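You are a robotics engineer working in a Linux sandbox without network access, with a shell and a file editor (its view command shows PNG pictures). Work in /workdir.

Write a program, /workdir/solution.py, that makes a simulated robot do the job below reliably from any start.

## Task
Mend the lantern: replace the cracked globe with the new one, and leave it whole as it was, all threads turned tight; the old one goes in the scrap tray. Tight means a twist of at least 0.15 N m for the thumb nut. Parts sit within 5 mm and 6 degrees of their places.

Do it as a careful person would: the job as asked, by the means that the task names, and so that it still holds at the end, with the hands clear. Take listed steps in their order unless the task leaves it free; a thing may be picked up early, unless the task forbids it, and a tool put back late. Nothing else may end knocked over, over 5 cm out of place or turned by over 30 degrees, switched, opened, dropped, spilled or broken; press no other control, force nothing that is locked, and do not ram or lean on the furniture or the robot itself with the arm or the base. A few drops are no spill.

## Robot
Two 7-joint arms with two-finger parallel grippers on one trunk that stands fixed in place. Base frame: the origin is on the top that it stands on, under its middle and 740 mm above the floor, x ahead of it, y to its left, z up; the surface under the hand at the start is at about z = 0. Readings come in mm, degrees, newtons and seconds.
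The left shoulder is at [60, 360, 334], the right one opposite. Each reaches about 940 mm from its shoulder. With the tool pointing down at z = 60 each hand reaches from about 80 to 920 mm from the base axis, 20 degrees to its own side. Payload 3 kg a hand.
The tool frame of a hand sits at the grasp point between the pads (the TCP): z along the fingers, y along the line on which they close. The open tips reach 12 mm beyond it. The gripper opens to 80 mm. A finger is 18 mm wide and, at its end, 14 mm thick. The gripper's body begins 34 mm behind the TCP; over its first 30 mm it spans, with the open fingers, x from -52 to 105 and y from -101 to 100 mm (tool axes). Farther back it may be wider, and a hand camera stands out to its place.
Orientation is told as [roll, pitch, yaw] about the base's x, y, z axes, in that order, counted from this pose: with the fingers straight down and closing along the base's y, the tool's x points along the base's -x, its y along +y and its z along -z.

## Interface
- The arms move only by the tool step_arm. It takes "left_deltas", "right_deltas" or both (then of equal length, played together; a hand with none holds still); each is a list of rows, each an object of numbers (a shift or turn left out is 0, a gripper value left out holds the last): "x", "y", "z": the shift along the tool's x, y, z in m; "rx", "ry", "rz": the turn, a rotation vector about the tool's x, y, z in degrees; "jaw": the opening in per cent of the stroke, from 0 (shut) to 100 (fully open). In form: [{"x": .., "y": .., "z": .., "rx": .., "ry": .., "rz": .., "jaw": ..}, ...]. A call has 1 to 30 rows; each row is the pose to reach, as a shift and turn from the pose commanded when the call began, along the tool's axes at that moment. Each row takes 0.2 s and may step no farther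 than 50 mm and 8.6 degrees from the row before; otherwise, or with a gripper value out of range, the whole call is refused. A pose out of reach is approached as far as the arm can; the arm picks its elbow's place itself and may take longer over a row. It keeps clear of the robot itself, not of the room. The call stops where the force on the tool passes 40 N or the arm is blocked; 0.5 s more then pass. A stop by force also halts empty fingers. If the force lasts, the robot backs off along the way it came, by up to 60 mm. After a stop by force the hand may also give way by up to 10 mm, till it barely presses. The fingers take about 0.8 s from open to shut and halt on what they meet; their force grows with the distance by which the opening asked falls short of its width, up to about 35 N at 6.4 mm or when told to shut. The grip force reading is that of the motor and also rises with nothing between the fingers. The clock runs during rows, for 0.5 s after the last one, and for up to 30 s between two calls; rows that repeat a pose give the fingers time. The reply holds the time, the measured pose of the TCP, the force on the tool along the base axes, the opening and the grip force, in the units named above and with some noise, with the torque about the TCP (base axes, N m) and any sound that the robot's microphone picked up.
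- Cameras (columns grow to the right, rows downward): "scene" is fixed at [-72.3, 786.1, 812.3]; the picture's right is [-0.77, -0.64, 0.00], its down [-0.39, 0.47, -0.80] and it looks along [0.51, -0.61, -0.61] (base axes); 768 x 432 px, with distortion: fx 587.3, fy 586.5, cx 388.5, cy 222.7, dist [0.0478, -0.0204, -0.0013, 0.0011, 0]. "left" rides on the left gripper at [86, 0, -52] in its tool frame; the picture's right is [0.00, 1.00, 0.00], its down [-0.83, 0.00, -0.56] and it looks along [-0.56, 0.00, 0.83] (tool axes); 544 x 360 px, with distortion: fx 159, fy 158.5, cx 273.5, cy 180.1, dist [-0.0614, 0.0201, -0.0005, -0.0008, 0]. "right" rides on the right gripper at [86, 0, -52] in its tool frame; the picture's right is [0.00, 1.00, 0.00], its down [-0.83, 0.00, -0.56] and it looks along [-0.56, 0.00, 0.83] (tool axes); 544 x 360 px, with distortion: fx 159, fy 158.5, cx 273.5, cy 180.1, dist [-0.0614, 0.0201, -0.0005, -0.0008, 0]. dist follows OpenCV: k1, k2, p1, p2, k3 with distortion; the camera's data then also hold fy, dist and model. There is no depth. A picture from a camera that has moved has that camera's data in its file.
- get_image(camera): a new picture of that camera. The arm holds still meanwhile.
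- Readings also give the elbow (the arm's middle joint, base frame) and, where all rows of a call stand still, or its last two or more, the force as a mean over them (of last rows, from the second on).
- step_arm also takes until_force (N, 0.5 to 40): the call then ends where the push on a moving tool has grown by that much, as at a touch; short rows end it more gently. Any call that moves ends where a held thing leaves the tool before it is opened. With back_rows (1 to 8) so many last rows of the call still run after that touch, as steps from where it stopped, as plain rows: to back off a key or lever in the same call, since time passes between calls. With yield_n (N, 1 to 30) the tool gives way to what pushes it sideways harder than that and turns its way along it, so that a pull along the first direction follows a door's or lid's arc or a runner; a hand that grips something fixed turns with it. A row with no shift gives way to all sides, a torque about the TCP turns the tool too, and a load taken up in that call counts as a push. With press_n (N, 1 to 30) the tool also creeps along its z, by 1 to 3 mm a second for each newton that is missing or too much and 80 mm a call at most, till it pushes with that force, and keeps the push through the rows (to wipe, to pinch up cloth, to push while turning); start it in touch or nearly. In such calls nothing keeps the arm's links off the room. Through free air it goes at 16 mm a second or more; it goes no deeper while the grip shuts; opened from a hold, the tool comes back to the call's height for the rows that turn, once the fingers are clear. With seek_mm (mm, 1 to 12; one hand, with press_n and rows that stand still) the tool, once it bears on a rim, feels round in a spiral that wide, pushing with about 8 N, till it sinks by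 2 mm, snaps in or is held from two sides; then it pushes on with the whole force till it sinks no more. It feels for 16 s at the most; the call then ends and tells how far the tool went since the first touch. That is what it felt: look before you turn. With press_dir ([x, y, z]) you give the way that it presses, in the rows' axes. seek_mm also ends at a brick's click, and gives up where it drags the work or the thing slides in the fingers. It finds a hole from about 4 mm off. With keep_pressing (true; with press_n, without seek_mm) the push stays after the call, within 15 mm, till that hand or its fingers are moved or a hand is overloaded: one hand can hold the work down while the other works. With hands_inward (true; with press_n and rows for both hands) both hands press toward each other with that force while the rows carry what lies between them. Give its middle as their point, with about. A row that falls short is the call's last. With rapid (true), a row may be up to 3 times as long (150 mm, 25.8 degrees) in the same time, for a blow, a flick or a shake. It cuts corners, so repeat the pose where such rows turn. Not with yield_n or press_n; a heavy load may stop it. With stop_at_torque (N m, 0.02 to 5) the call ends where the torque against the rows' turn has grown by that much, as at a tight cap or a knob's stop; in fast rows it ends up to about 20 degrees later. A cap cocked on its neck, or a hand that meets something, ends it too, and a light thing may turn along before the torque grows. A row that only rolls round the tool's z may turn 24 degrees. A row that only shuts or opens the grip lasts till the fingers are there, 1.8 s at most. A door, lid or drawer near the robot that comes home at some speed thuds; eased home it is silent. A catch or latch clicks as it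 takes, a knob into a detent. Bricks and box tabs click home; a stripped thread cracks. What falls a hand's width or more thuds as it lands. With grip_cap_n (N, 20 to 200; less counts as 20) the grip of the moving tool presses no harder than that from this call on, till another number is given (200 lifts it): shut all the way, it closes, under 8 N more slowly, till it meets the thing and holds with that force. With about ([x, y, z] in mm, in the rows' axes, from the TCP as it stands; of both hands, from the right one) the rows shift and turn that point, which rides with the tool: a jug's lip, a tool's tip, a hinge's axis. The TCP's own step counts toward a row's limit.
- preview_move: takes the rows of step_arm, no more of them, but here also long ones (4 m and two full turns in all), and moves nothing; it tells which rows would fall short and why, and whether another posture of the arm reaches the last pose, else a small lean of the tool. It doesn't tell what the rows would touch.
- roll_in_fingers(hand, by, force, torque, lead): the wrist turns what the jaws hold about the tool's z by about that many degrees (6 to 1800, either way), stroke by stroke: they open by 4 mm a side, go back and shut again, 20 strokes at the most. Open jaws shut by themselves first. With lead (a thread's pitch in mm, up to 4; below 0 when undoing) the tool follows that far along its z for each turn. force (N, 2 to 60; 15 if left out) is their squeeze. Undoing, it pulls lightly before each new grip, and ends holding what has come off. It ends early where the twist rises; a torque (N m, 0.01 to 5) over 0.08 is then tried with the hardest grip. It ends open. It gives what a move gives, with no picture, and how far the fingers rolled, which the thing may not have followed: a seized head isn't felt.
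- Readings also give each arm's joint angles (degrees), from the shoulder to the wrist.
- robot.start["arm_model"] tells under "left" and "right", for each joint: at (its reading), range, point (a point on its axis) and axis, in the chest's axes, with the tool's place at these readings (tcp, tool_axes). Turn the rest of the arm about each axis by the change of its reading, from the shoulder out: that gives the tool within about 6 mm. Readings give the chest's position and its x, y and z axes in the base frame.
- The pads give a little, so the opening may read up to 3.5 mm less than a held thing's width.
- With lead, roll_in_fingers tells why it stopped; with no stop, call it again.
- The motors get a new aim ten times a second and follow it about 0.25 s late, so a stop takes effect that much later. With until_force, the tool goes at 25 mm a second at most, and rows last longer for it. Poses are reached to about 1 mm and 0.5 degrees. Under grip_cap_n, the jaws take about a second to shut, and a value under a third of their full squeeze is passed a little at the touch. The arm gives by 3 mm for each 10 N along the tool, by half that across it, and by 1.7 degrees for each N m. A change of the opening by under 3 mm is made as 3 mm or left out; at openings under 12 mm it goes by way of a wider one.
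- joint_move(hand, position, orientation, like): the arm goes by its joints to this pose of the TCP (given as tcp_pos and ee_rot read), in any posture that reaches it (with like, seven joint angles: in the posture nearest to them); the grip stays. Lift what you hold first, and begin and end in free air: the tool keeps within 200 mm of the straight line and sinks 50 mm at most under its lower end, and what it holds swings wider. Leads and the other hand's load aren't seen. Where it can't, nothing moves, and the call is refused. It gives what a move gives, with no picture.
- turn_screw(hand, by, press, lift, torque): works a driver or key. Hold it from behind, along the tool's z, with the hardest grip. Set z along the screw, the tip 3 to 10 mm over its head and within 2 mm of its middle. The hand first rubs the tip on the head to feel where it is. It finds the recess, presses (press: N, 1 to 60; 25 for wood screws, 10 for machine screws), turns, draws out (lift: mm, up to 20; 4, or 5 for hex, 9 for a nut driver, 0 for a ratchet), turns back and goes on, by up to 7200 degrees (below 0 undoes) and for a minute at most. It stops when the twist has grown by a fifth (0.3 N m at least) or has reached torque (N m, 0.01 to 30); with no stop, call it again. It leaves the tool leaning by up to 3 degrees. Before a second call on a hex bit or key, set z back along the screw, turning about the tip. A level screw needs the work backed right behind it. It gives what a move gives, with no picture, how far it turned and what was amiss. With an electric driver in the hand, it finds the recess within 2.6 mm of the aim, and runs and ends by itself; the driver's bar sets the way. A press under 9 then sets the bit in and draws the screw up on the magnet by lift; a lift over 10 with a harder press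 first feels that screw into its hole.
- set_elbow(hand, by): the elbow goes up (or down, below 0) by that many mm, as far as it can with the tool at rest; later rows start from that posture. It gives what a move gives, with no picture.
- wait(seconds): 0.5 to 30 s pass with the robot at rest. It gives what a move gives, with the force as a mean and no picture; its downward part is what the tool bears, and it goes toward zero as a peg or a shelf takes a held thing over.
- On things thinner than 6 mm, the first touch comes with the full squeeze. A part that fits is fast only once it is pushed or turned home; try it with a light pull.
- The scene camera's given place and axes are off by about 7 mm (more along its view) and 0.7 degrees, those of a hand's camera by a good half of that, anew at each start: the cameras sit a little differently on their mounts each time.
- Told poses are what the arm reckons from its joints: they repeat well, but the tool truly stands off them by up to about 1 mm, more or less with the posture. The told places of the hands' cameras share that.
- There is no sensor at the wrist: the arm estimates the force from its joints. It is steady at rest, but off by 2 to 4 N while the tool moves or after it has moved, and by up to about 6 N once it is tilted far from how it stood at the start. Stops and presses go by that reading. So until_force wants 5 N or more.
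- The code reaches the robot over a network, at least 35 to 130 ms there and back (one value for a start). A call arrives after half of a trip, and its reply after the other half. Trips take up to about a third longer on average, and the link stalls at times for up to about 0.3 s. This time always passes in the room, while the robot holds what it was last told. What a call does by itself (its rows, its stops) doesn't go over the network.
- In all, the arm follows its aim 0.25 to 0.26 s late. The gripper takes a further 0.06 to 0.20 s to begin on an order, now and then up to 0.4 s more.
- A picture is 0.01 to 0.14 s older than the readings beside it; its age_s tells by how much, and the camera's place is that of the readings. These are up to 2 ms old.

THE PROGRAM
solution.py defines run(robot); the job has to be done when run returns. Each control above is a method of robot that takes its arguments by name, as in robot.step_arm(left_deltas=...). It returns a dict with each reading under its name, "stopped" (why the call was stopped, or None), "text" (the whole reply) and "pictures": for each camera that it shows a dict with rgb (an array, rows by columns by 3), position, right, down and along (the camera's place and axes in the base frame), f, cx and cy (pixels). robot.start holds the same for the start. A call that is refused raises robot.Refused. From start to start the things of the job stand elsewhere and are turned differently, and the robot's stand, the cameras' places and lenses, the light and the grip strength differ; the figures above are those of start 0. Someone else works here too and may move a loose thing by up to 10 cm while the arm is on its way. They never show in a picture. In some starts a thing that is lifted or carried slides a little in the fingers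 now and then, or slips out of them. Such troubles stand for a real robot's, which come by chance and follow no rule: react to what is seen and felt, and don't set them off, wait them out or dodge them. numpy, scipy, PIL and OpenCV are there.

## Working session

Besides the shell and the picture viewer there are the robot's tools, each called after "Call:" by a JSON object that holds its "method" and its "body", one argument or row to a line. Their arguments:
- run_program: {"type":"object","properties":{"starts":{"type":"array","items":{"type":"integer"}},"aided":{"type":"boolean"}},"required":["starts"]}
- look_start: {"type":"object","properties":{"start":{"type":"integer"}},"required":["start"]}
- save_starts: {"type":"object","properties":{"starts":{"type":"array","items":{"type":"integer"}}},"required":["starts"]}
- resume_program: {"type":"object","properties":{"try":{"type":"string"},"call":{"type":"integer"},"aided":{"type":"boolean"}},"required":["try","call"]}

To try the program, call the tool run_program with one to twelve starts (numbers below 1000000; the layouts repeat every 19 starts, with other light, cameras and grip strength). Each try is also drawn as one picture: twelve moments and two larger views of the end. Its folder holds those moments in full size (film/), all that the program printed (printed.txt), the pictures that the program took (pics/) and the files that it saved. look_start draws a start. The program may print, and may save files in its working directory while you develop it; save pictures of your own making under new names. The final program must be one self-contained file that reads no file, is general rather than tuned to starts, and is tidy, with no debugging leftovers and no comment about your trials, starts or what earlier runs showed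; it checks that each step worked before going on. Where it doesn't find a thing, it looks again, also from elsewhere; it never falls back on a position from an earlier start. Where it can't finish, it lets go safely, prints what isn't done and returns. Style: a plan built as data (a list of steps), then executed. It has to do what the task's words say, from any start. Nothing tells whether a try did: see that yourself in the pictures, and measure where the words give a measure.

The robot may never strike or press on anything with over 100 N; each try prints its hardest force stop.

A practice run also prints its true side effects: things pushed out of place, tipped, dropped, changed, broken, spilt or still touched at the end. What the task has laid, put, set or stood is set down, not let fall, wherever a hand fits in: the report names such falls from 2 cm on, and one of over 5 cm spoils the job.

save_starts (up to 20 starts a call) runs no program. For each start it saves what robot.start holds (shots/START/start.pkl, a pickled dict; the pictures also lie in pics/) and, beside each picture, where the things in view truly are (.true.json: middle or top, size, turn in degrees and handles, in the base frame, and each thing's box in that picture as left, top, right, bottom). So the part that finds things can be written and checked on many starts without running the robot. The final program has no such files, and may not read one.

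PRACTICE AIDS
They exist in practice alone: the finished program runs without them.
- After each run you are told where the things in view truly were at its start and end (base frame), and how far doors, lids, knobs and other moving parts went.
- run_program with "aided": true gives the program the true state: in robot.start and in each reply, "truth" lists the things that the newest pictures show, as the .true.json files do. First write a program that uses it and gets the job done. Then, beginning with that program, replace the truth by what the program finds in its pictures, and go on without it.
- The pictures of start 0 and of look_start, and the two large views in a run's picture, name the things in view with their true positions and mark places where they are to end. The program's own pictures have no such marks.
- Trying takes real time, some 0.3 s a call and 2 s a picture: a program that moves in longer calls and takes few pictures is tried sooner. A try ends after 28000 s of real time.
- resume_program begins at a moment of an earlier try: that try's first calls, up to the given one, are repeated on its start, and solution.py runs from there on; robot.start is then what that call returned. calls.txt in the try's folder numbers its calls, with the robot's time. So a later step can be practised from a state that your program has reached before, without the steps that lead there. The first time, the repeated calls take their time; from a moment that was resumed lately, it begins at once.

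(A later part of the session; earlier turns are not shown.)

```bash
cd /workdir; cat src/e_view.py src/f_world.py
```

```text
# ---------------------------------------------------------------- pictures

HAND_ROW = 296   # from this row on, a picture shows the gripper's body


def ramp(values, zero, one):
    return ((values - zero) / (one - zero)).clip(0, 1)


@dataclass
class Camera:
    mount: np.ndarray         # shift and turn from its told place to its true one
    wood: np.ndarray = None   # the hue of the table top as this camera sees it


class View:
    """A picture of the hand's camera, with its edges and colours."""

    def __init__(self, picture, arm, camera):
        self.picture, self.camera = picture, camera
        self.position = np.array(picture["position"], float)
        self.axes = np.column_stack([picture[name] for name in ("right", "down", "along")])
        self.open = np.ones(picture["rgb"].shape[:2], np.float32)
        self.hide_hand(arm)
        rgb = cv2.GaussianBlur(picture["rgb"].astype(np.float32), (0, 0), 0.7)
        hue = np.log(rgb[..., :2] + 4) - np.log(rgb[..., 1:] + 4)
        if camera.wood is None:
            table = grid(range(150, 600, 10), range(-400, 100, 10), [0]).reshape(-1, 3)
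            camera.wood = np.median(self.sample(hue, self.project(table)), 0)
        red, yellow = np.moveaxis(hue - camera.wood, -1, 0)
        glare = ramp(rgb[..., 1], 200, 220) * ramp(rgb[..., 1] - rgb[..., 2], 45, 75)
        self.colours = {"wood": ramp(np.abs(red), 0.13, 0.09) * ramp(yellow, -0.15, -0.10) * ramp(yellow, 0.3, 0.2),
                        "green": ramp(red, -0.4, -0.55),
                        "red": ramp(red, 0.25, 0.45),
                        "brass": np.maximum(ramp(yellow - 0.7 * red.clip(0), 0.12, 0.35) * ramp(red, -0.45, -0.3), glare),
                        "grey": ramp(red + yellow, -0.08, -0.3) * ramp(red, -0.55, -0.4) * ramp(red, 0.25, 0.1)}
        grain = unit(np.exp([camera.wood.sum(), camera.wood[1], 0]).astype(np.float32))
        plain = rgb - 0.6 * (rgb @ grain)[..., None] * grain
        self.slopes = [cv2.Sobel(plain, cv2.CV_32F, *order) / 8 for order in ((1, 0), (0, 1))]

    def hide(self, points):
        corners = cv2.convexHull(self.project(points).clip(-500, 1000).astype(np.int32))
        cv2.fillConvexPoly(self.open, corners, 0)

    def hide_hand(self, arm):
        def box(*spans):
            return arm.tcp + grid(*spans).reshape(-1, 3) @ arm.axes.T

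        for side in (-1, 1):
            inner = arm.width / 2
            tip = box((-11, 11), side * np.array([inner - 1, inner + 16]), (-10, 13))
            self.hide(tip)
            self.hide(np.vstack([box((-11, 11), side * np.array([inner + 1, inner + 17]), (-8, 8)),
                                 box((-12, 14), side * np.array([inner + 4, inner + 42]), (-36, -30))]))
        self.open[HAND_ROW:] = 0

    def project(self, points, shift=0.0):
        """Column and row of points; far off the picture for those behind the camera."""
        mount = self.camera.mount + shift
        ray = (points - self.position) @ self.axes - mount[..., :3]
        ray = ray - np.cross(np.radians(mount[..., 3:]), ray)
        x, y = np.moveaxis((ray[..., :2] / ray[..., 2:].clip(1e-3)).clip(-3, 3), -1, 0)
        picture = self.picture
        k1, k2, p1, p2, k3 = picture["dist"]
        r2 = x * x + y * y
        gain = 1 + r2 * (k1 + r2 * (k2 + r2 * k3))
        column = picture["cx"] + picture["f"] * (x * gain + 2 * p1 * x * y + p2 * (r2 + 2 * x * x))
        row = picture["cy"] + picture["fy"] * (y * gain + 2 * p2 * x * y + p1 * (r2 + 2 * y * y))
        return np.where(ray[..., 2:] > 1, np.stack([column, row], -1), -1000)

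    @staticmethod
    def sample(image, pixels):
        flat = pixels.reshape(-1, 2).astype(np.float32)
        grid = np.pad(flat, ((0, 1024 - len(flat) % 1024), (0, 0))).reshape(-1, 1024, 2)
        values = cv2.remap(image, grid, None, cv2.INTER_LINEAR).reshape(-1, *image.shape[2:])
        return values[:len(flat)].reshape(pixels.shape[:-1] + image.shape[2:])

    def shows(self, colour, points):
        """How much each point has this colour, and how far it is in sight."""
        pixels = self.project(points)
        return self.sample(self.colours[colour], pixels), self.sample(self.open, pixels)

    def hide_part(self, shape, lie):
        self.hide(np.vstack([lie.ring(radius + 2, height) for radius, height in shape.circles]))

    def edge(self, pixels, normals):
        """How much more the colour changes along the normals than across them."""
        gx, gy = (self.sample(slope, pixels) for slope in self.slopes)
        nx, ny = normals[..., :1], normals[..., 1:]
        return (np.linalg.norm(gx * nx + gy * ny, axis=-1) - np.linalg.norm(gy * nx - gx * ny, axis=-1)).clip(0)


class Match:
    """Lays the circles of a round shape onto the edges in some views.

    A try is 11 numbers: a shift of the foot along `basis`, a turn about the first two directions
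    of the basis, and a change of the camera's mount.
    """

    def __init__(self, views, shape, lie, basis=None):
        self.views, self.lie = views, lie
        self.basis = np.eye(3) if basis is None else basis
        points = np.vstack([lie.ring(radius, height, int(np.clip(2 * radius, 16, 60))) - lie.foot
                            for radius, height in shape.circles])
        tangents = unit(np.cross(lie.axis, points))
        shown = [~self.covered(shape, points, view) for view in views]
        self.outlines = [np.stack([points[keep], points[keep] + tangents[keep] / 10]) for keep in shown]

    def covered(self, shape, points, view):
        """Which points the shape itself hides from the camera."""
        toward = unit(view.position - self.lie.foot - points)
        rise = toward @ self.lie.axis + 1e-9
        hidden = np.zeros(len(points), bool)
        for low, high, low_radius, high_radius, bore in shape.solids:
            crossings = (np.linspace(low + 0.3, high - 0.3, 8) - (points @ self.lie.axis)[:, None]) / rise[:, None]
            way = np.hstack([crossings, np.tile(np.geomspace(2, 80, 10), (len(points), 1))]).clip(0)
            ray = points[:, None] + way[..., None] * toward[:, None]
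            height = ray @ self.lie.axis
            radius = np.linalg.norm(ray - height[..., None] * self.lie.axis, axis=-1)
            wall = np.interp(height, [low, high], [low_radius, high_radius]) - 0.1
            hidden |= ((height > low + 0.1) & (height < high - 0.1) & (radius < wall) & (radius > bore + 0.1)).any(1)
        return hidden

    def placed(self, tries):
        turns = Rotation.from_rotvec(tries[:, 3:5] @ self.basis[:2], degrees=True).as_matrix()
        return self.lie.foot + tries[:, :3] @ self.basis, turns

    def trace(self, tries):
        """For each view: the view, pixels and normals of the outline (tries by points by 2)."""
        feet, turns = self.placed(tries)
        for view, outline in zip(self.views, self.outlines):
            points = feet[:, None] + outline[:, None] @ turns.transpose(0, 2, 1)
            pixels, ahead = view.project(points, tries[:, None, 5:])
            yield view, pixels, unit(ahead - pixels)[..., ::-1] * [1, -1]

    def scores(self, tries):
        """The share of the outline in sight that lies on an edge."""
        total, count = 0.0, 15.0
        for view, pixels, normals in self.trace(tries):
            seen, edge = view.sample(view.open, pixels), view.edge(pixels, normals)
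            total, count = total + (seen * edge / (edge + 2.5)).sum(1), count + seen.sum(1)
        return total / count

    def scan(self, *spans):
        """The best try of a grid over the first numbers, and its score."""
        tries = np.pad(grid(*spans).reshape(-1, len(spans)), ((0, 0), (0, 11 - len(spans))))
        scores = self.scores(tries)
        return tries[scores.argmax()], scores.max()

    def refine(self, first, spread, reaches=(2.5, 2, 1.5, 1.5)):
        """Draw the outline to the nearest edges; `spread` tells how far each number may stray."""
        spread = np.pad(np.array(spread, float), (0, 11 - len(spread)))
        now = first
        for reach in reaches:
            offsets = np.arange(-reach, reach + 0.1, 0.25)
            slopes, misses, weights = [], [], []
            for view, pixels, normals in self.trace(now + np.vstack([np.zeros(11), np.eye(11) / 100])):
                normal = normals[0]
                across = pixels[0, :, None] + offsets[:, None] * normal[:, None]
                edge = view.edge(across, normal[:, None]) * view.sample(view.open, across)
                best = (edge * np.exp(-0.25 * (offsets / reach) ** 2)).argmax(1)
                peak = edge.max(1) * (np.abs(offsets[best]) < reach - 0.1)
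                slopes.append(100 * ((pixels[1:] - pixels[0]) * normal).sum(-1).T * spread)
                misses.append(offsets[best])
                weights.append(peak / (peak + 4) * view.sample(view.open, pixels[0]))
            slope, miss, weight = map(np.concatenate, (slopes, misses, weights))
            strayed, step = (now - first) / spread.clip(1e-9), np.zeros(11)
            for scale in (2.0, 1.0, 0.6, 0.4):
                trust = weight / (1 + ((miss - slope @ step) / scale) ** 2) ** 2
                step = np.linalg.solve(slope.T * trust @ slope + np.eye(11), slope.T * trust @ miss - strayed)
            now = now + step * spread
        return now

    def result(self, best):
        """The lie of a try, and its score."""
        feet, turns = self.placed(best[None])
        return Lie(feet[0], turns[0] @ self.lie.axis), float(self.scores(best[None])[0])


# ---------------------------------------------------------------- what stands where

CELL = 5.0
CELLS = grid(np.arange(-100, 900, CELL), np.arange(-700, 700, CELL), [0])[:, :, 0]
FIXED_HEIGHT = 270.0   # whatever stands at or beyond the table's edges is taken to be this high
SURE = 0.3             # the score from which a match counts
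BEYOND_DOUBT = 0.42    # the score that ends a search


def votes(views, colour, height, blur):
    """How much most views show this colour at that height over each cell; NaN where none sees it."""
    shares = []
    for view in views:
        share, seen = view.shows(colour, CELLS + UP * height)
        share, seen = (ndimage.gaussian_filter(image, blur / CELL) for image in (share * seen, seen))
        shares.append(np.where(seen > 0.6, share / seen.clip(0.1), np.nan))
    shares = np.sort(shares, 0)
    return np.take_along_axis(shares, ((np.isfinite(shares).sum(0) - 1) // 3).clip(0)[None], 0)[0]


def peaks(scores, count, spacing, least):
    scores, found = np.nan_to_num(scores), []
    while len(found) < count and scores.max() > least:
        found.append(CELLS[np.unravel_index(scores.argmax(), scores.shape)].copy())
        scores = np.where(apart(CELLS, found[-1]) < spacing, least, scores)
    return found


def span(reach, step):
    return step * np.arange(-round(reach / step), round(reach / step) + 1)


def upright_basis(axis):
    across = unit(np.cross(UP, axis + [1e-6, 0, 0]))
    return np.array([UP, across, np.cross(UP, across)])


def any_axes(part):
    """The directions that the axis of a resting part may have."""
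    axes = [UP] + [-UP] * (180 in part.leans)
    if 90 in part.leans:
        axes += [heading(yaw) for yaw in np.arange(0, 180 if part.two_way else 360, 7.5 if part.tilt else 15)]
    return axes


def on_lantern(foot):
    return foot[2] > 110


def likeness(views, part, lie, edge_score):
    """The score of the edges, lessened for edges on a plain face and where the part's colour is not there."""
    if part.plain:
        edge_score -= Match(views, Shape(part.plain, part.shape.solids), lie).scores(np.zeros((1, 11)))[0] / 2
    share, seen = np.hstack([view.shows(part.colour, lie.ring(*part.patch)) for view in views])
    return edge_score * (0.4 + 0.6 * ramp((share * seen).sum() / (seen.sum() + 1), 0.03, 0.3))


def tray_outline(margin):
    """Points round the tray's rim, in its own axes."""
    half = np.array([75.0, 60.0, 0.0]) + [margin, margin, 0]
    corners = half * [[1, 1, 0], [-1, 1, 0], [-1, -1, 0], [1, -1, 0], [1, 1, 0]]
    return np.vstack([np.linspace(a, b, 9, endpoint=False) for a, b in zip(corners, corners[1:])])


def turned(points, yaw):
    return points @ Rotation.from_euler("z", yaw, degrees=True).as_matrix().T


class World:
    """What is known of the table and the things on it."""

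    def __init__(self):
        self.lantern = self.tray = self.tray_yaw = self.free = self.wall = None
        self.stack = {OLD_GLOBE: OLD_GLOBE.seat, GUARD: GUARD.seat, SHADE: SHADE.seat, CAP: CAP.seat, NUT: NUT_HOME}
        self.loose = {}                 # part: how it lies on the table
        self.lost = {NEW_GLOBE: None}   # part: where it was last
        self.avoided = []               # spots where something was in the way
        self.background = []            # views of the table before anything was put on it

    def lie(self, part):
        return standing(self.lantern + UP * self.stack[part]) if part in self.stack else self.loose[part]

    def drop(self, part):
        """Forget where a part is."""
        for record in (self.stack, self.loose, self.lost):
            record.pop(part, None)

    def lose(self, part, last):
        self.drop(part)
        self.lost[part] = last

    def place(self, part, lie):
        self.drop(part)
        if on_lantern(lie.foot):
            self.stack[part] = lie.foot[2]
        else:
            self.loose[part] = lie

    def in_tray(self, point):
        return bool((np.abs(turned(point - self.tray, -self.tray_yaw)[:2]) < [70, 55]).all())

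    def surface(self, point):
        return np.append(point[:2], TRAY_FLOOR * self.in_tray(point))

    def lantern_shape(self):
        shape = BASE
        for part, seat in self.stack.items():
            shape = shape.with_on_top(part.shape, seat)
        return shape

    def posts(self, without=None):
        """Upright cylinders that cover the things on the table: x, y, radius, top, bottom."""
        body = [(64, 55, 0), (52, 75, 0), (40, 85, 0), (42, 125, 95), (12, 185, 0), (4, ROD_TOP, 0)]
        body += [(part.shape.radius, seat + part.shape.height, seat)
                 for part, seat in self.stack.items() if part != without]
        posts = [(*self.lantern[:2], *size) for size in body]
        posts += [(x, y, 4, 30, 0) for x, y, _ in self.tray + turned(tray_outline(-2), self.tray_yaw)]
        posts += [(x, y, 30, 30, 0) for x, y, _ in self.avoided]
        for part, lie in self.loose.items():
            if part != without:
                radius, height = part.shape.radius, part.shape.height
                top = max(lie.foot[2], lie.at(height)[2]) + radius * np.hypot(*lie.axis[:2])
                posts += [(*lie.at(share * height)[:2], radius, top, 0) for share in (0.2, 0.8)]
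        return posts

    @staticmethod
    def cell(points):
        index = ((points[..., :2] - CELLS[0, 0, :2]) / CELL).round().astype(int).clip(0, np.array(CELLS.shape[:2]) - 1)
        return index[..., 0], index[..., 1]

    def room_at(self, points):
        """Distance from the table's edges and from what is fixed on it."""
        return self.free[self.cell(points)]

    # Finding things in pictures.

    def map_table(self, views):
        """The table is what can be reached from the lantern without crossing anything large and grey."""
        blocked = (np.nan_to_num(votes(views, "grey", 40, 10), nan=1) > 0.25) & (apart(CELLS, self.lantern) > 85)
        patches, _ = ndimage.label(blocked)
        blocked &= np.bincount(patches.ravel())[patches] * CELL ** 2 > 130 ** 2
        regions, _ = ndimage.label(ndimage.binary_opening(~blocked, np.ones((9, 9))))
        table = regions == regions[self.cell(self.lantern)]
        self.free = CELL * ndimage.distance_transform_edt(np.pad(table, 1))[1:-1, 1:-1]
        self.wall = CELLS[self.free > 100, 0].max() + 100

    def match_lantern(self, views, near, reach, step):
        match = Match(views, self.lantern_shape(), standing(near))
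        first, _ = match.scan(span(reach, step), span(reach, step))
        lie, score = match.result(match.refine(first, [step, step]))
        return lie.foot, score

    def note_lantern(self, foot, score):
        """Take a new sighting; one that agrees with those before is averaged with them."""
        if score < SURE:
            raise Trouble("the lantern is not in sight")
        agrees = self.lantern is not None and apart(foot, self.lantern) < 3
        self.lantern = self.lantern + 0.4 * (foot - self.lantern) if agrees else foot

    def find_lantern(self, views):
        found = [self.match_lantern(views, spot, 36, 3) for spot in peaks(votes(views, "green", 40, 20), 3, 70, 0.2)]
        self.note_lantern(*max(found, key=lambda item: item[1], default=(None, 0)))

    def follow_lantern(self, views):
        self.note_lantern(*self.match_lantern(views, self.lantern, 6, 1.5))

    def find_tray(self, views):
        """The tray is where its rim has red on the inside only."""
        outlines = np.stack([tray_outline(-6), tray_outline(6)]) + UP * 30

        def best(centres, yaw):
            red, seen = np.stack([view.shows("red", centres[:, None, None] + turned(outlines, yaw)) for view in views], 1)
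            scores = ((red[:, :, 0] - red[:, :, 1]) * seen.min(2)).sum((0, 2)) / (seen.min(2).sum((0, 2)) + 10)
            return scores.max(), tuple(centres[scores.argmax()]), yaw

        offsets = grid(span(48, 4), span(48, 4), [0]).reshape(-1, 3)
        spots = peaks(votes(views, "red", 20, 40), 1, 1, 0.1)
        score, centre, yaw = max((best(spot + offsets, yaw) for spot in spots for yaw in range(0, 180, 6)), default=[0] * 3)
        if score < SURE:
            raise Trouble("the scrap tray is not in sight")
        self.tray, self.tray_yaw = np.array(centre), yaw

    def likely_spots(self, views, part):
        """Places on the table that have the part's colour and belong to nothing else."""
        height, blur = min(part.shape.height / 2, part.patch[1]), part.shape.radius / 1.7
        scores = votes(views, part.colour, height, blur)
        if self.background:
            scores -= ndimage.maximum_filter(np.nan_to_num(votes(self.background, part.colour, height, blur)), 7)
        scores[(self.free < part.shape.radius / 2) | (apart(CELLS, self.lantern) < 60 + part.shape.radius / 2)] = 0
        if part.colour == "grey":
            for other, lie in self.loose.items():
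                scores[apart(CELLS, lie.at(other.shape.height / 2)) < other.shape.radius + 10] = 0
        if self.lost[part] is not None:
            scores /= 1 + apart(CELLS, self.lost[part]) / 300
        return peaks(scores, 5, 1.3 * part.shape.radius + 10, 0.03)

    def match_lie(self, views, part, near, axes):
        """The best way for the part to rest on the table about `near`, and its score."""
        rough = []
        for axis in axes:
            match = Match(views, part.shape, resting(part, self.surface(near), axis), upright_basis(axis))
            rough.append((match, *match.scan([0], span(24, 2), span(24, 2))))
        found = []
        for match, first, _ in sorted(rough, key=lambda item: -item[2])[:5]:
            swing = 5 * (abs(match.lie.axis[2]) < 0.98)
            lie, score = match.result(match.refine(first, [0.2, 3, 3, swing], (3.5, 2.5, 2, 1.5)))
            found.append((lie, likeness(views, part, lie, score)))
        return max(found, key=lambda item: item[1])

    def match_on_rod(self, views, part, expected):
        """The height at which the part best fits onto the rod, and the score."""
        found = []
        for height in np.arange(NUT_HOME if part == NUT else part.seat, part.seat + 6.5, 2):
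            match = Match(views, part.shape, standing(self.lantern + UP * height), upright_basis(UP))
            lie, score = match.result(match.refine(np.zeros(11), [0.7, 0.7, 0.7]))
            found.append((float(lie.foot[2]), likeness(views, part, lie, score)))
        return max(found, key=lambda item: item[1] - abs(item[0] - expected) / 150)

    def note_missing(self, view):
        """Names the things at whose places the view shows the bare table, and forgets where such parts are."""
        def bare(colour, points):
            (own, seen), (wood, _) = view.shows(colour, points), view.shows("wood", points)
            return (wood * seen * ramp(own, 0.25, 0.05)).mean()

        probes = [("lantern", "green", standing(self.lantern).ring(55, 40)),
                  ("scrap tray", "red", self.tray + turned(tray_outline(-10), self.tray_yaw) + UP * 20)]
        gone = [name for name, colour, points in probes if bare(colour, points) > 0.25]
        for part, lie in list(self.loose.items()):
            if lie.lean < 10 and bare(part.colour, lie.ring(*part.patch)) > 0.65:
                self.lose(part, lie.foot)
                gone.append(part.name)
        return gone
```

```bash
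cd /workdir; cat src/d_plan.py
```

```text
# ---------------------------------------------------------------- routes

TRAVEL_HEIGHT = 400.0
BACK_OFF = 70.0
AZIMUTHS = np.arange(0.0, 360.0, 15.0)
# Upright cylinders that belong to the robot: x, y, radius, top. The first is the working arm's own base.
OWN_POSTS = [(60, -360, 90, 420), (0, 0, 50, 130), (60, 0, 30, 125), (-25, 0, 30, 300), (-65, 0, 30, 500),
             (-110, 0, 35, 900), (60, 360, 95, 140), (60, 360, 60, 720), (10, 305, 50, 390), (110, 415, 50, 390)]
AMPLE = np.repeat([30.0, 12.0, 40.0], [len(Chain.HAND), 4, 9])   # gaps for the hand, the fingers and the forearm
GOOD_ROOM, LEAST_ROOM = 0.3, -0.1
# Shapes of a carry: the share of the way that slopes, the least height of the rest, and the cost.
ARCS = np.array([[0.4, 0, 0], [0, 0, 0.03], [0, 240, 0.2]])


@dataclass(frozen=True)
class Route:
    """Poses to go through. Its room to joint limits and to what stands about is 1 if ample, 0 if none."""
    way: np.ndarray = None
    posture: np.ndarray = None   # joint angles at the first pose
    room: float = -np.inf
    merit: float = -np.inf
    hold: Hold = None
    goal: np.ndarray = None


def best_route(routes):
    return max(routes, key=lambda route: route.merit, default=Route())


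def free_lift(lie):
    """How far a part has to rise from here before it may go sideways."""
    if on_lantern(lie.foot):
        return max(ROD_TOP + 18 - lie.foot[2], 0.0)
    return 40.0 if lie.lean < 10 else 80.0


def outside(across, above):
    """Distance from a cylinder, given those from its side and its top; below 0 inside."""
    return np.hypot(across.clip(0), above.clip(0)) + np.maximum(across, above).clip(max=0)


class Routes:
    """Finds ways for the arm."""

    def __init__(self, chain, world):
        self.chain, self.world = chain, world
        self.failed = []   # grasps that did not work out

    def clearance(self, q, part, hold, working):
        """Room round the arm and what it holds. A hand that is `working` on the lantern may come near it."""
        world = self.world
        centres, radii = self.chain.spheres(q, part.opening if part else 80.0)
        heights, forearm = centres[..., 2], np.arange(len(radii)) >= len(radii) - 9
        gaps = np.minimum(outside(world.room_at(centres), heights - FIXED_HEIGHT), world.wall - centres[..., 0])
        gaps[:, forearm] = np.minimum(gaps, heights)[:, forearm]
        room, lowest = ((gaps - radii) / AMPLE).min(1), (heights - radii).min()
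        if hold:
            tcp, tool, _, _ = self.chain.forward(q)
            foot = tcp + tool @ hold.foot - UP * part.shape.radius * apart(tool @ hold.axis, UP)[:, None]
            room = np.minimum(room, outside(world.room_at(foot) - part.shape.radius, foot[:, 2] - FIXED_HEIGHT) / 15)
            lowest = min(lowest, foot[:, 2].min())
        for index, post in enumerate(np.array([(*post, 0) for post in OWN_POSTS] + world.posts(without=part))):
            radius, top, bottom = post[2:]
            if top < lowest - 40:
                continue
            gaps = outside(apart(centres, post) - radius, np.maximum(heights - top, bottom - heights)) - radii
            gaps /= AMPLE if top > 45 else AMPLE.clip(max=15)
            hand = gaps[:, ~forearm].min(1)
            if hold:
                hand = np.minimum(hand, outside(apart(foot, post) - radius - part.shape.radius, foot[:, 2] - top) / 15)
            if not (working and apart(post, world.lantern) < 1):
                room = np.minimum(room, hand)
            if index:
                room = np.minimum(room, gaps[:, forearm].min(1))
        return room

    def follow(self, q, ways, part=None, hold=None, working=False):
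        """Follow ways (n by k by 5) from postures q. Returns room, degrees of joint travel, last postures."""
        room, travel = np.ones(len(q)), np.zeros(len(q))
        for a, b in zip(ways.transpose(1, 0, 2)[:-1], ways.transpose(1, 0, 2)[1:]):
            count = int(np.ceil(max(np.linalg.norm((b - a)[:, :3], axis=1).max() / 45,
                                    np.abs(b - a)[:, 3:].max() / 14, 1)))
            for k in range(1, count + 1):
                new, miss = self.chain.reach(q, a + (b - a) * k / count, 3)
                travel += np.abs(new - q).max(1)
                q = new
                room = np.minimum.reduce([room, (self.chain.margin(q) - 4) / 22 - 2 * (miss > 4), (q[:, 3] - 32) / 20,
                                          self.clearance(q, part, hold, working)])
        return room, travel, q

    def posture(self, pose, now):
        """A posture for a pose in free air, not far from the present one."""
        _, q = self.chain.postures(pose[None])
        if not len(q):
            raise Trouble("a lookout is out of reach")
        return q[(self.chain.margin(q).clip(max=25) * 8 - np.abs(q[:, 2]) - np.abs(q - now).max(1) / 3).argmax()]

    def circuit(self, spot, stations):
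        """The best way down to a spot and through stations (distance, turn, tilt) that point at it."""
        poses = [drawn_back(make_pose(spot, AZIMUTHS + turn, tilt), distance) for distance, turn, tilt in stations]
        ways = np.stack([at_height(poses[0], TRAVEL_HEIGHT), *poses, at_height(poses[-1], TRAVEL_HEIGHT)], 1)
        index, q = self.chain.postures(ways[:, 0])
        if not len(q):
            return Route()
        room, travel, _ = self.follow(q, ways[index])
        merit = room - (travel + np.abs(q[:, 2])) / 1000
        return best_route(map(Route, ways[index], q, room, merit))

    def carries(self, hold, q, starts, goals, turn):
        """Ways on from lifted poses to set the part down at one of the goals, best turned by `turn`.

        Returns for each the index of its start, the way, the goal, its room and its cost.
        """
        part, working = hold.part, on_lantern(goals[0])
        keeps_turn = working and part.period and turn is not None
        turns = np.arange(-360.0, 361.0, 30.0) + (wrap(turn) if keeps_turn else 0)
        *picks, by = grid(range(len(q)), range(len(goals)), range(len(ARCS)),
                          turns[np.abs(turns) <= 270]).reshape(-1, 4).T
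        index, choice, arc = np.array(picks, int)
        first, goal, (slope, least, arc_cost) = starts[index], np.array(goals)[choice], ARCS[arc].T
        down = hold.down_on(goal, first[:, 3] + by)
        over, back = raised(down, free_lift(standing(goals[0]))), drawn_back(down, BACK_OFF)
        top = np.maximum.reduce([first[:, 2], over[:, 2], least])
        vias = [at_height(end + (slope * (end[:, 2] < top))[:, None] * (other - end), top)
                for end, other in ((first, over), (over, first))]
        ways = np.stack([first, *vias, over, down, back, at_height(back, TRAVEL_HEIGHT)], 1)
        room, travel, last = self.follow(q[index], ways[:, :4], part, hold)
        room_down, _, last = self.follow(last, ways[:, 3:5], part, hold, working)
        room_away, _, _ = self.follow(last, ways[:, 4:], part, None, working)
        cost = travel / 1000 + arc_cost + 0.15 * choice + hold.landing[0] / 25
        if keeps_turn:
            cost += 0.9 * (np.abs(wrap((by - turn) * 360 / part.period)) > 1)
        return index, ways, goal, np.minimum.reduce([room, room_down, room_away]), cost

    def way_out(self, grasp, lie):
        """Where a part is taken first: straight up, or back along the fingers from beside something tall."""
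        world, back = self.world, 0.0
        if not (on_lantern(lie.foot) or world.in_tray(lie.foot)):
            back = BACK_OFF * (min(apart(lie.foot, world.lantern) - 64, world.room_at(lie.foot)) < 90)
        return at_height(drawn_back(grasp, back), grasp[..., 2] + free_lift(lie))

    def carry(self, hold, q, start, goals, turn):
        """The best way on with a part in the hand."""
        lifted = self.way_out(start, hold.lie(start[:3], tool_axes(*start[3:])))
        _, _, q = self.follow(q[None], np.array([[start, lifted]]))
        _, ways, goal, room, cost = self.carries(hold, q, lifted[None], goals, turn)
        best = (room - cost - 10 * (room < LEAST_ROOM)).argmax()
        return Route(ways[best], q[0], room[best], room[best] - cost[best], hold, goal[best])

    def fetch(self, part, lie, goals, turn=None, azimuths=AZIMUTHS, tilt=None, short=None):
        """The best way to a part, from one of the azimuths, that also leads on to one of the goals."""
        tilt, short = part.tilt if tilt is None else tilt, part.short if short is None else short
        hold = Hold.planned(part, lie, azimuths[0], tilt, short)
        grasp = hold.pose(lie.foot, azimuths, tilt)
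        near = drawn_back(grasp, BACK_OFF)
        ways = np.stack([at_height(near, TRAVEL_HEIGHT), near, grasp, self.way_out(grasp, lie)], 1)
        index, q = self.chain.postures(ways[:, 0])
        if not len(q):
            return Route()
        ways = ways[index]
        room, travel, last = self.follow(q, ways, part, working=on_lantern(lie.foot))
        if room.max() < LEAST_ROOM:
            return Route()
        cost = (travel / 4 + np.abs(q[:, 2])) / 1000
        for failed in self.failed:
            cost += 0.4 * (np.abs(wrap(ways[:, 2] - failed)).max(1) < 20)
        keep = np.argsort(cost - room)[:24 // len(goals)]
        index, _, goal, room_on, cost_on = self.carries(hold, last[keep], ways[keep, -1], goals, turn)
        index = keep[index]
        room = np.minimum(room[index], room_on)
        merit = room - cost[index] - cost_on - 10 * (room < LEAST_ROOM)
        best = merit.argmax()
        return Route(ways[index[best]], q[index[best]], room[best], merit[best], hold, goal[best])

    def rescue(self, part, lie):
        """The best way to take a part that is tipped or hemmed in, so as to stand it on a free spot.

        A small one that lies too close to something for that is taken anyhow, and put down as it lay.
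        """
        goals = self.parking(part)[:2]
        tilts = (-25.0, -10.0, 10.0, 30.0, 45.0, 55.0) + (SIDE_TILT,) * bool(part.tilt)
        sides = [AZIMUTHS] if abs(lie.axis[2]) > 0.98 else bearing(lie.axis) + np.array([[0.0], [180.0]])
        route = best_route(self.fetch(part, lie, goals, None, azimuths, tilt) for azimuths, tilt in product(sides, tilts))
        if route.room < GOOD_ROOM and not part.tilt:
            lump = standing(self.world.surface(lie.at(part.shape.height / 2)))
            anyhow = best_route(self.fetch(part, lump, goals, None, AZIMUTHS, tilt, short)
                                for tilt, short in product(tilts, (0.0, 6.0)))
            if anyhow.room > route.room + 0.1:
                return anyhow
        return route

    def parking(self, part):
        """Free spots for a part, within easy reach and near the lantern."""
        world = self.world
        posts = world.posts(without=part) + [(*world.tray[:2], 30, 90, 0)]
        posts += [(*last[:2], 100, other.shape.height, 0)
                  for other, last in world.lost.items() if last is not None]
        from_tall, from_low = 150 if part.tilt else 120, part.shape.radius + 40
        lack = from_tall + 20 - world.free
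        for post in np.array(posts, float):
            lack = np.maximum(lack, (from_tall if post[3] > 45 else from_low) + post[2] - apart(CELLS, post))
        stretch = np.abs(apart(CELLS, self.chain.shoulder) - 520) - 110
        faults = 25 * lack.clip(0) + 2 * stretch.clip(0) + apart(CELLS, world.lantern)
        return peaks(-faults, 4, 110, -faults.min() - 350)
```

```bash
cd /workdir; cat src/g_job.py; cat src/dev_log.py src/dev_rec.py src/x_drop.py
```

```text
# ---------------------------------------------------------------- the job

IDLE_POSTURE = np.array([42.0, 0, -95, 105, 0, 75, 0])   # the left arm, out of the way
LOOKOUTS = np.array([[350, -60, 480, 180, 25], [330, -270, 430, 190, 25], [620, -330, 430, 260, 25],
                     [600, -10, 430, 100, 25], [320, 150, 430, 170, 25]], float)
LOOKOUT_SHIFTS = [[0, 0, 0, 0, 0], [-30, 30, 0, 15, 0], [10, -40, 0, -15, 0]]
# Stations of a close look at a spot: distance, turn, tilt.
ROUND_THE_LANTERN = [(330, 0, 0), (290, 90, 0), (330, 180, 0)]
ROUND_A_PART = [np.array([(distance, k * turn, tilt) for k in range(3)], float)
                for distance, turn, tilt in ((80, 90, 0), (90, 45, 25), (120, 30, 45), (150, 90, 0), (170, 20, 60))]
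FEELING_ROUND = [np.zeros(3)] + [radius * heading(first + angle) for radius, first in ((1.25, 45), (2.5, 0))
                                 for angle in (0, 180, 90, 270)]
TIGHT = 0.25   # N m; the task asks for 0.15 at least
TRIES = 10


class Job:
    def __init__(self, robot):
        self.robot = robot
        self.arm = Arm(robot, "right")
        self.camera = Camera(np.zeros(6))
        self.world = World()
        self.routes = Routes(self.arm.chain, self.world)
        self.shifts = cycle(LOOKOUT_SHIFTS)
        self.hold = None
        # How far a part is turned from how it sat on the lantern; while it is held, less the hand's azimuth.
        self.turns = dict.fromkeys(self.world.stack, 0.0)

    # The steps of the plan.

    def make_room(self):
        Arm(self.robot, "left").swing_to(IDLE_POSTURE)

    def look_round(self):
        """Find everything afresh."""
        world, shift = self.world, next(self.shifts)
        views = [self.look_from(pose + shift) for pose in LOOKOUTS]
        world.find_lantern(views)
        world.find_tray(views)
        if not self.camera.mount.any():
            world.map_table(views)
            self.calibrate(views)
            world.find_tray(views)
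            world.map_table(views)
        for view in views:
            world.note_missing(view)
            view.hide_part(world.lantern_shape(), standing(world.lantern))
        for part in list(world.lost):
            self.search(part, views)
        if not world.background:
            for view in views:
                view.hide_part(NEW_GLOBE.shape, world.lie(NEW_GLOBE))
            world.background = views

    def set_aside(self, part):
        self.bring(part, lambda: self.routes.parking(part))

    def scrap(self, part):
        self.bring(part, lambda: [self.world.tray + UP * TRAY_FLOOR])

    def fit(self, part):
        self.bring(part, lambda: [self.world.lantern + UP * part.seat])

    def tighten(self, part):
        world = self.world
        if part not in world.stack:
            self.fit(part)
        self.glance()
        self.reach(self.routes.fetch(part, world.lie(part), [world.lie(part).foot]))
        tight = self.roll("torque asked for", by=1800, lead=1.0, torque=TIGHT)
        self.back_off(part)
        views = self.look_over(world.lantern, ROUND_THE_LANTERN)
        if not (self.find_on_lantern(part, views, NUT_HOME, within=1.5) and tight):
            self.fit(part)
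            raise Trouble("it did not run down tight")

    def look_it_over(self):
        world = self.world
        self.look_round()
        if not world.in_tray(world.lie(OLD_GLOBE).at(OLD_GLOBE.patch[1])):
            self.scrap(OLD_GLOBE)
        self.rise()

    # Looking.

    def look(self):
        return View(self.robot.get_image(camera=self.arm.hand)["pictures"][self.arm.hand], self.arm, self.camera)

    def look_from(self, pose):
        self.travel(self.routes.posture(pose, self.arm.joints))
        return self.look()

    def look_over(self, spot, *circuits):
        """Views of a spot from the first of the circuits that has room."""
        for stations in circuits:
            route = self.routes.circuit(spot, stations)
            if route.room > GOOD_ROOM:
                self.travel(route.posture)
                views = []
                for pose in route.way[1:-1]:
                    self.arm.move(pose, step=40, opening=80)
                    views.append(self.look())
                return views
        raise Trouble("there is no room for a close look")

    def calibrate(self, views):
        """Find the camera's true place on the hand: all views then agree on where the lantern stands."""
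        world = self.world
        match = Match(views + self.look_over(world.lantern, ROUND_THE_LANTERN), world.lantern_shape(),
                      standing(world.lantern))
        spread, reaches = [5, 5, 0, 0, 0, 4, 4, 6, 0.5, 0.5, 0.5], (12, 10, 8, 8, 6, 6, 4, 4, 3, 3, 2, 1.5, 1.5)
        tries = np.array([match.refine(depth * np.eye(11)[7], spread, reaches) for depth in (-5, 0, 5)])
        best = tries[match.scores(tries).argmax()]
        lie, score = match.result(best)
        if score < SURE:
            raise Trouble("the views of the lantern do not agree")
        world.lantern, self.camera.mount = lie.foot, best[5:]

    def glance(self):
        self.check(self.look_from(LOOKOUTS[0]))

    def check(self, view):
        gone = self.world.note_missing(view)
        if gone:
            raise Trouble(f"the {gone[0]} is not where it was")

    def search(self, part, views):
        """Look closely wherever the views hint at a lost part, till there is no doubt."""
        world, last = self.world, self.world.lost[part]
        if last is not None and apart(last, world.lantern) < 80:
            with suppress(Trouble):
                return self.find_on_lantern(part, self.look_over(world.lantern, ROUND_THE_LANTERN), part.seat)
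        found = [(None, 0.0)]
        for spot in world.likely_spots(views, part):
            with suppress(Trouble):
                found.append(self.inspect(part, spot))
            if found[-1][1] > BEYOND_DOUBT:
                break
        self.note(part, *max(found, key=lambda item: item[1]))

    def inspect(self, part, spot):
        """How the part lies about a spot, if it is there, and the score."""
        circuits = [stations + [part.shape.height, 0, 0] for stations in ROUND_A_PART]
        return self.world.match_lie(self.look_over(spot, *circuits), part, spot, any_axes(part))

    def note(self, part, lie, score):
        if score < SURE:
            if part in self.world.loose:
                self.world.lose(part, self.world.lie(part).foot)
            raise Trouble(f"the {part.name} is not in sight")
        self.world.place(part, lie)

    def find_on_lantern(self, part, views, expected, within=3.5):
        """Find a part on the rod. Returns whether it sits at the expected height."""
        world = self.world
        world.place(part, standing(world.lantern + UP * expected))
        try:
            world.follow_lantern(views)
            height, score = world.match_on_rod(views, part, expected)
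        finally:
            world.lose(part, world.lantern)
        if score < SURE:
            raise Trouble(f"the {part.name} is not on the lantern")
        there = abs(height - expected) < within
        world.place(part, standing(world.lantern + UP * (expected if there else height)))
        return there

    def find_again(self, part):
        """Correct a part's place by one close view. Returns how far its middle is from where it was thought."""
        world, lie, middle = self.world, self.world.lie(part), part.shape.height / 2
        if part in world.stack:
            self.find_on_lantern(part, [self.look()], lie.foot[2])
        else:
            self.note(part, *world.match_lie([self.look()], part, lie.at(part.patch[1]), [lie.axis]))
        return world.lie(part).at(middle) - lie.at(middle)

    def watch_hold(self):
        """See whether the part has slid down in the fingers. Returns the view."""
        arm, part, view = self.arm, self.hold.part, self.look()
        if arm.width < 8:
            raise Slipped("it is no longer in the fingers")
        match = Match([view], part.shape, self.hold.lie(arm.tcp, arm.axes), upright_basis(UP))
        tries = np.array([match.refine(-slide * np.eye(11)[0], [0.5, 0.7, 0.7], (2, 1.5)) for slide in range(0, 11, 2)])
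        scores = match.scores(tries)
        if scores.max() > scores[0] + 0.17:
            self.hold = Hold.of(part, match.result(tries[scores.argmax()])[0], arm.tcp, arm.axes)
        view.hide_part(part.shape, self.hold.lie(arm.tcp, arm.axes))
        return view

    # Handling.

    def rise(self):
        if self.arm.tcp[2] < TRAVEL_HEIGHT - 5:
            self.arm.move(at_height(self.arm.pose, TRAVEL_HEIGHT), step=45)

    def travel(self, posture):
        self.rise()
        if np.abs(posture - self.arm.joints).max() > 1:
            self.arm.swing_to(posture)

    def bring(self, part, goals):
        """Take a part to one of its goals. One that is tipped or hemmed in is first stood on a free spot."""
        world, routes = self.world, self.routes
        self.glance()
        for _ in range(5):
            lie = world.lie(part)
            usual = routes.fetch(part, lie, goals(), self.turn_home(part)) if lie.lean < 10 else Route()
            rescue = Route() if usual.room > GOOD_ROOM or on_lantern(lie.foot) else routes.rescue(part, lie)
            if rescue.room <= usual.room + GOOD_ROOM:
                self.take(usual, part.width - 3.5, part.width + 3.5)
                return self.confirm(part, self.put(goals()))
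            self.take(rescue, 8, part.opening - 3)
            self.note(part, *self.inspect(part, self.put(routes.parking(part))))
        raise Trouble(f"the {part.name} does not stand")

    def confirm(self, part, goal):
        if not on_lantern(goal):
            self.note(part, *self.world.match_lie([self.look()], part, goal, [UP]))
        elif not self.find_on_lantern(part, [self.look()], part.seat, within=4.2):
            raise Trouble(f"the {part.name} does not sit down")

    def turn_home(self, part, azimuth=0.0):
        return -self.turns[part] - azimuth if part in self.turns else None

    def reach(self, route):
        """Bring the open fingers round a part, by where a close view shows it."""
        if route.room < LEAST_ROOM:
            raise Trouble("there is no room for the arm")
        arm, world, part = self.arm, self.world, route.hold.part
        grasp = route.way[2]
        self.routes.failed.append(grasp)
        self.travel(route.posture)
        self.check(self.look())
        for back, allowed in ((BACK_OFF, 15), (40, 4)):
            before = world.lie(part)
            arm.move(drawn_back(grasp, back), step=40, opening=part.opening)
            shift = self.find_again(part)
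            if np.linalg.norm(shift) > allowed:
                raise Trouble(f"the {part.name} has moved")
            swing = wrap(bearing(world.lie(part).axis) - bearing(before.axis)) if abs(before.axis[2]) < 0.98 else 0.0
            middle = before.at(part.shape.height / 2)
            grasp = make_pose(middle + shift + turned(grasp[:3] - middle, swing), grasp[3] + swing, grasp[4])
        if not arm.try_move(grasp, step=5, until_force=8):
            arm.settle(grasp)
        if np.linalg.norm(arm.tcp - grasp[:3]) > 3:
            raise Trouble(f"something is in the way to the {part.name}")

    def roll(self, outcome, **turning):
        """Turn the nut in the fingers until the arm reports the outcome."""
        for _ in range(6):
            stopped = self.arm.call("roll_in_fingers", hand=self.arm.hand, force=30, **turning)
            if stopped:
                return outcome in stopped
        return False

    def take(self, route, narrowest, widest):
        self.reach(route)
        arm, world, part = self.arm, self.world, route.hold.part
        if part == NUT and part in world.stack and not self.roll("come off", by=-1800, lead=-1.0):
            raise Trouble("the thumb nut does not come off")
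        arm.jaws(0)
        if not narrowest < arm.width < widest:
            arm.jaws(part.opening)
            world.lose(part, world.lie(part).foot)
            raise Trouble(f"the fingers did not close on the {part.name}")
        self.hold = route.hold
        self.routes.failed.clear()
        world.drop(part)
        if part in self.turns:
            self.turns[part] -= arm.pose[3]

    def put(self, goals):
        """Carry what is held to the best of the goals, set it down and back off. Returns that goal."""
        arm, world, part = self.arm, self.world, self.hold.part
        start, lie = arm.pose, self.hold.lie(arm.tcp, arm.axes)
        route = self.routes.carry(self.hold, arm.joints, start, goals, self.turn_home(part, start[3]))
        if route.room < LEAST_ROOM:
            raise Trouble(f"there is no room to carry the {part.name}")
        if on_lantern(lie.foot) and arm.try_move(route.way[0], step=5, until_force=12):
            arm.try_move(start, step=3, until_force=6)
            self.release(lie.foot)
            raise Trouble(f"the {part.name} does not come free")
        arm.move(*route.way[:4])
        view, goal, azimuth = self.watch_hold(), route.goal, route.way[4, 3]
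        if on_lantern(goal) or world.in_tray(goal):
            self.check(view)
        (self.slide_on if on_lantern(goal) else self.set_down)(goal, azimuth)
        self.release(goal)
        self.back_off(part)
        return goal

    def press_down(self, goal, azimuth, slack):
        """Lower the part until it bears. Returns whether it is then within `slack` of its goal."""
        arm, down = self.arm, self.hold.down_on(goal, azimuth)
        if on_lantern(goal):
            arm.settle(at_height(down, arm.tcp[2]))
        for force in (6, 9):
            if not arm.try_move(raised(down, -10), step=5, until_force=force):
                raise Trouble(f"there is nothing under the {self.hold.part.name}")
            if arm.tcp[2] < down[2] + (slack if force > 6 else 2):
                return True
        return False

    def set_down(self, goal, azimuth):
        if not self.press_down(goal, azimuth, 14):
            self.world.avoided.append(goal)
            raise Trouble(f"something is in the way under the {self.hold.part.name}")

    def slide_on(self, goal, azimuth):
        """Lower the part onto the lantern; where it catches, try again a little to the side."""
        for offset in FEELING_ROUND:
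            if self.press_down(goal + offset, azimuth, self.hold.part.slack):
                return
            self.arm.move(raised(self.arm.pose, 8))
            self.watch_hold()
        raise Trouble(f"the {self.hold.part.name} does not go on")

    def release(self, spot):
        part, self.hold = self.hold.part, None
        self.world.lose(part, spot)
        if part in self.turns:
            self.turns[part] += self.arm.pose[3]
        self.arm.jaws(part.opening)

    def back_off(self, part):
        self.arm.move(drawn_back(self.arm.pose, BACK_OFF), step=20, opening=part.opening)

    # When things go wrong.

    def free_hand(self):
        """Set aside what is held, and go up."""
        if self.hold:
            self.put(self.routes.parking(self.hold.part))
        self.rise()
        self.arm.jaws(80)

    def note_slip(self):
        if self.hold:
            self.release(self.arm.tcp)
            self.arm.call("wait", seconds=3)

    def attempt(self, action, *parts):
        """Do one step; after any trouble, take stock and try again."""
        for count in range(TRIES):
            try:
                try:
                    if count:
                        self.free_hand()
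                        self.look_round()
                    action(self, *parts)
                    return True
                except Slipped:
                    self.note_slip()
                    raise
            except Trouble as trouble:
                print(f"  trouble: {trouble}")
        return False

    def let_go(self):
        """Leave the hand empty and clear, as gently as can be."""
        with suppress(Trouble):
            self.free_hand()
        with suppress(Trouble):
            if self.hold:
                self.arm.try_move(at_height(self.arm.pose, 0), step=5, until_force=6)
                self.release(self.arm.tcp)
            self.rise()


PLAN = [
    ("move the left arm out of the way", Job.make_room),
    ("find the lantern, the new globe and the scrap tray", Job.look_round),
    ("unscrew the thumb nut and set it aside", Job.set_aside, NUT),
    ("lift off the vent cap", Job.set_aside, CAP),
    ("lift off the shade", Job.set_aside, SHADE),
    ("lift off the globe guard", Job.set_aside, GUARD),
    ("put the cracked globe into the scrap tray", Job.scrap, OLD_GLOBE),
    ("fit the new globe", Job.fit, NEW_GLOBE),
    ("put the globe guard back", Job.fit, GUARD),
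    ("put the shade back", Job.fit, SHADE),
    ("put the vent cap back", Job.fit, CAP),
    ("set the thumb nut on its thread", Job.fit, NUT),
    ("turn the thumb nut tight", Job.tighten, NUT),
    ("look the work over", Job.look_it_over),
]


def run(robot):
    job = Job(robot)
    for index, (title, *step) in enumerate(PLAN):
        print(title)
        if not job.attempt(*step):
            job.let_go()
            print("Not done:", "; ".join(title for title, *_ in PLAN[index:]))
            return
    print("The lantern is mended.")

# ---- development logging
np.set_printoptions(precision=1,suppress=True,linewidth=200)
import time as _time
_R=None
def _true(part):
    t=_R.truth.get(part.name)
    return '' if t is None else f"true c={t['centre']} tilt {t['tilt']} yaw {t['yaw']}"
def _wrap(cls,name,after):
    f=getattr(cls,name)
    def g(self,*a,**k):
        r=f(self,*a,**k); after(self,r,*a,**k); return r
    setattr(cls,name,g)
def _tagged(self):
    st=[]; f=sys._getframe(1)
    while f and len(st)<2:
        if f.f_code.co_name not in('look_from','<listcomp>','g','<lambda>'): st.append(f.f_code.co_name)
        f=f.f_back
    _R.tag='-'.join(st[::-1]); _R.extra=dict(mount=self.camera.mount,wood=self.camera.wood,lantern=self.world.lantern,hold=self.hold and (self.hold.part.name,self.hold.foot,self.hold.axis)); return _look(self)
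_look=Job.look; Job.look=_tagged
_wrap(World,'match_lie',lambda s,r,v,p,near,ax: print(f"   [{_R.calls}|{_R.n-1}] lie {p.name} near {near[:2]} c={r[0].at(p.shape.height/2)} lean {r[0].lean:.0f} az {bearing(r[0].axis):.0f} score {r[1]:.2f}",_true(p)))
_wrap(World,'match_on_rod',lambda s,r,v,p,e: print(f"   [{_R.calls}|{_R.n-1}] rod {p.name} {s.lantern[:2]} h {r[0]:.1f} score {r[1]:.2f}",_true(p)))
_wrap(World,'note_lantern',lambda s,r,f,sc: (sc<0.45 or apart(f,s.lantern)>0.6) and print(f"   lantern seen {f[:2]} {sc:.2f}"))
_wrap(World,'note_missing',lambda s,r,v: r and print(f"   [{_R.calls}|{_R.n-1}] missing",r))
_wrap(World,'likely_spots',lambda s,r,v,p: print("   spots",p.name,[x[:2].tolist() for x in r],_true(p)))
_wrap(Job,'calibrate',lambda s,r,v: print("   mount",s.camera.mount,s.world.lantern,_true(NUT)))
_wrap(Job,'press_down',lambda s,r,g,a,sl: print(f"   [{_R.calls}] down {g} {r} high {s.arm.tcp[2]-s.hold.down_on(g,a)[2]:.1f} F {s.arm.read('ft_force')}"))
_wrap(Routes,'carry',lambda s,r,*a: print(f"   [{_R.calls}] carry to {r.goal} room {r.room:.2f} az {r.way[0,3]:.0f}->{r.way[4,3]:.0f} tilt {r.way[0,4]:.0f}->{r.way[4,4]:.0f} level {r.hold.level:.0f}"))
_reach=Job.reach
def _reach2(self,route):
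    if route.way is not None: print(f"   [{_R.calls}] reach {route.way[2]} room {route.room:.2f} q {route.posture.round()}")
    return _reach(self,route)
Job.reach=_reach2
_watch=Job.watch_hold
def _watch2(self):
    h=self.hold; v=_watch(self); p=h.part; t=_R.truth.get(p.name); c=self.hold.lie(self.arm.tcp,self.arm.axes).at(p.shape.height/2)
    if self.hold is not h: print(f"   [{_R.calls}|{_R.n-1}] SLID",self.hold.foot-h.foot,f"level {self.hold.level:.0f}")
    if t is not None and (np.abs(c-t['centre']).max()>2.5 or t['tilt']>2): print(f"   [{_R.calls}|{_R.n-1}] hold off",c-t['centre'],'tilt',t['tilt'])
    return v
Job.watch_hold=_watch2
_run=run
def run(robot):
    global _R
    _R=Recorder(robot); t=_time.process_time()
    try: _run(_R)
    except Exception:
        import traceback; print(traceback.format_exc()); raise
    print('clock',_R.last['clock'],'cpu',round(_time.process_time()-t))
    L=open('log.txt').read(); builtins.print(L.count('trouble'),'troubles',L.count('slipped'),'slips',[l.strip()[:60] for l in L.split('\n') if 'Not done' in l or 'mended' in l or 'GAVE' in l])
# ---- development recorder
import pickle, sys, builtins
_log=open('log.txt','w')
def print(*a,**k): builtins.print(*a,**k,file=_log,flush=True)
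class Recorder:
    def __init__(s, robot):
        s._r=robot; s.start=robot.start; s.Refused=robot.Refused; s.last=robot.start; s.n=0; s.tag=''; s.extra={}; s.truth={}; s.calls=0
        s._note(robot.start)
    def _note(s,rep):
        for t in rep.get('truth') or []: s.truth[t['name']]=t
    def __getattr__(s,name):
        def f(**kw):
            rep=getattr(s._r,name)(**kw); s._note(rep); s.calls+=1
            if name=='get_image':
                d={k:v for k,v in s.last.items() if k not in('pictures','truth','arm_model')}; d.update(rep); d['tag']=s.tag; d['call']=s.calls; d.update(getattr(s,'extra',{}))
                pickle.dump(d,open(f'snap_{s.n:03d}_{s.tag.replace(" ","-")}.pkl','wb')); s.n+=1
            else:
                s.last=rep
                tail=[l for l in rep['text'].split('chest axes')[1].split('\n')[1:] if l and 'head pan' not in l]
                snd=[l for l in rep['text'].split('\n') if 'sound' in l or 'hear' in l]
                if (tail or snd or rep['stopped']) and not (name=='step_arm' and not snd and 'as much as was asked' in (rep['stopped'] or '')):
                    print(f"      [{s.calls}] t={rep['clock']} {name} p={rep['right_tcp_pos']} F={rep['right_ft_force']} M={rep['right_moment']} w={rep['right_gripper_width']}", [t[:130] for t in dict.fromkeys(tail+snd)])
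            return rep
        return f

import random
_force=dict(on=False)
_rows=Arm.rows
def _rows2(self,rows,**o):
    if _force['on'] and sys._getframe(2).f_code.co_name=='move' and sys._getframe(3).f_code.co_name=='put' and len(rows)>4:
        _force['on']=False
        k=_force['rng'].randrange(0,len(rows)); w=min(80,self.width+6)
        rows=(rows+rows[-1:]*3)[:min(30,k+3)]; rows=[dict(r,jaw=w/0.8) if i>=max(0,min(k,27)-1) else r for i,r in enumerate(rows)]
        try: _rows(self,rows)
        except Slipped: pass
        print('   FORCED DROP at',self.pose); raise Slipped('forced')
    return _rows(self,rows,**o)
Arm.rows=_rows2
def _exp(robot):
    global TRIES
    TRIES=5
    job = Job(robot); gone=set(); _force['rng']=rng=random.Random(str(robot.start['right_tcp_pos'])+'a')
    for title,*step in PLAN:
        part=step[1] if len(step)>1 else None
        if part in gone: continue
        print(title)
        _force['on']= step[0] in(Job.set_aside,Job.fit) and rng.random()<{NUT:.9,CAP:.8,GUARD:.7,SHADE:.3}.get(part,0)
        if not job.attempt(*step):
            print('GAVE UP',title,_true(part) if part else '')
            if part in (None,OLD_GLOBE,NEW_GLOBE) or (part in job.world.stack and step[0]==Job.set_aside): return
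            job.let_go(); job.world.lost.pop(part,None); gone.add(part)
            if part!=NUT: gone.add(NUT)
    print('mended' if not gone else 'ended')
_run=_exp
```

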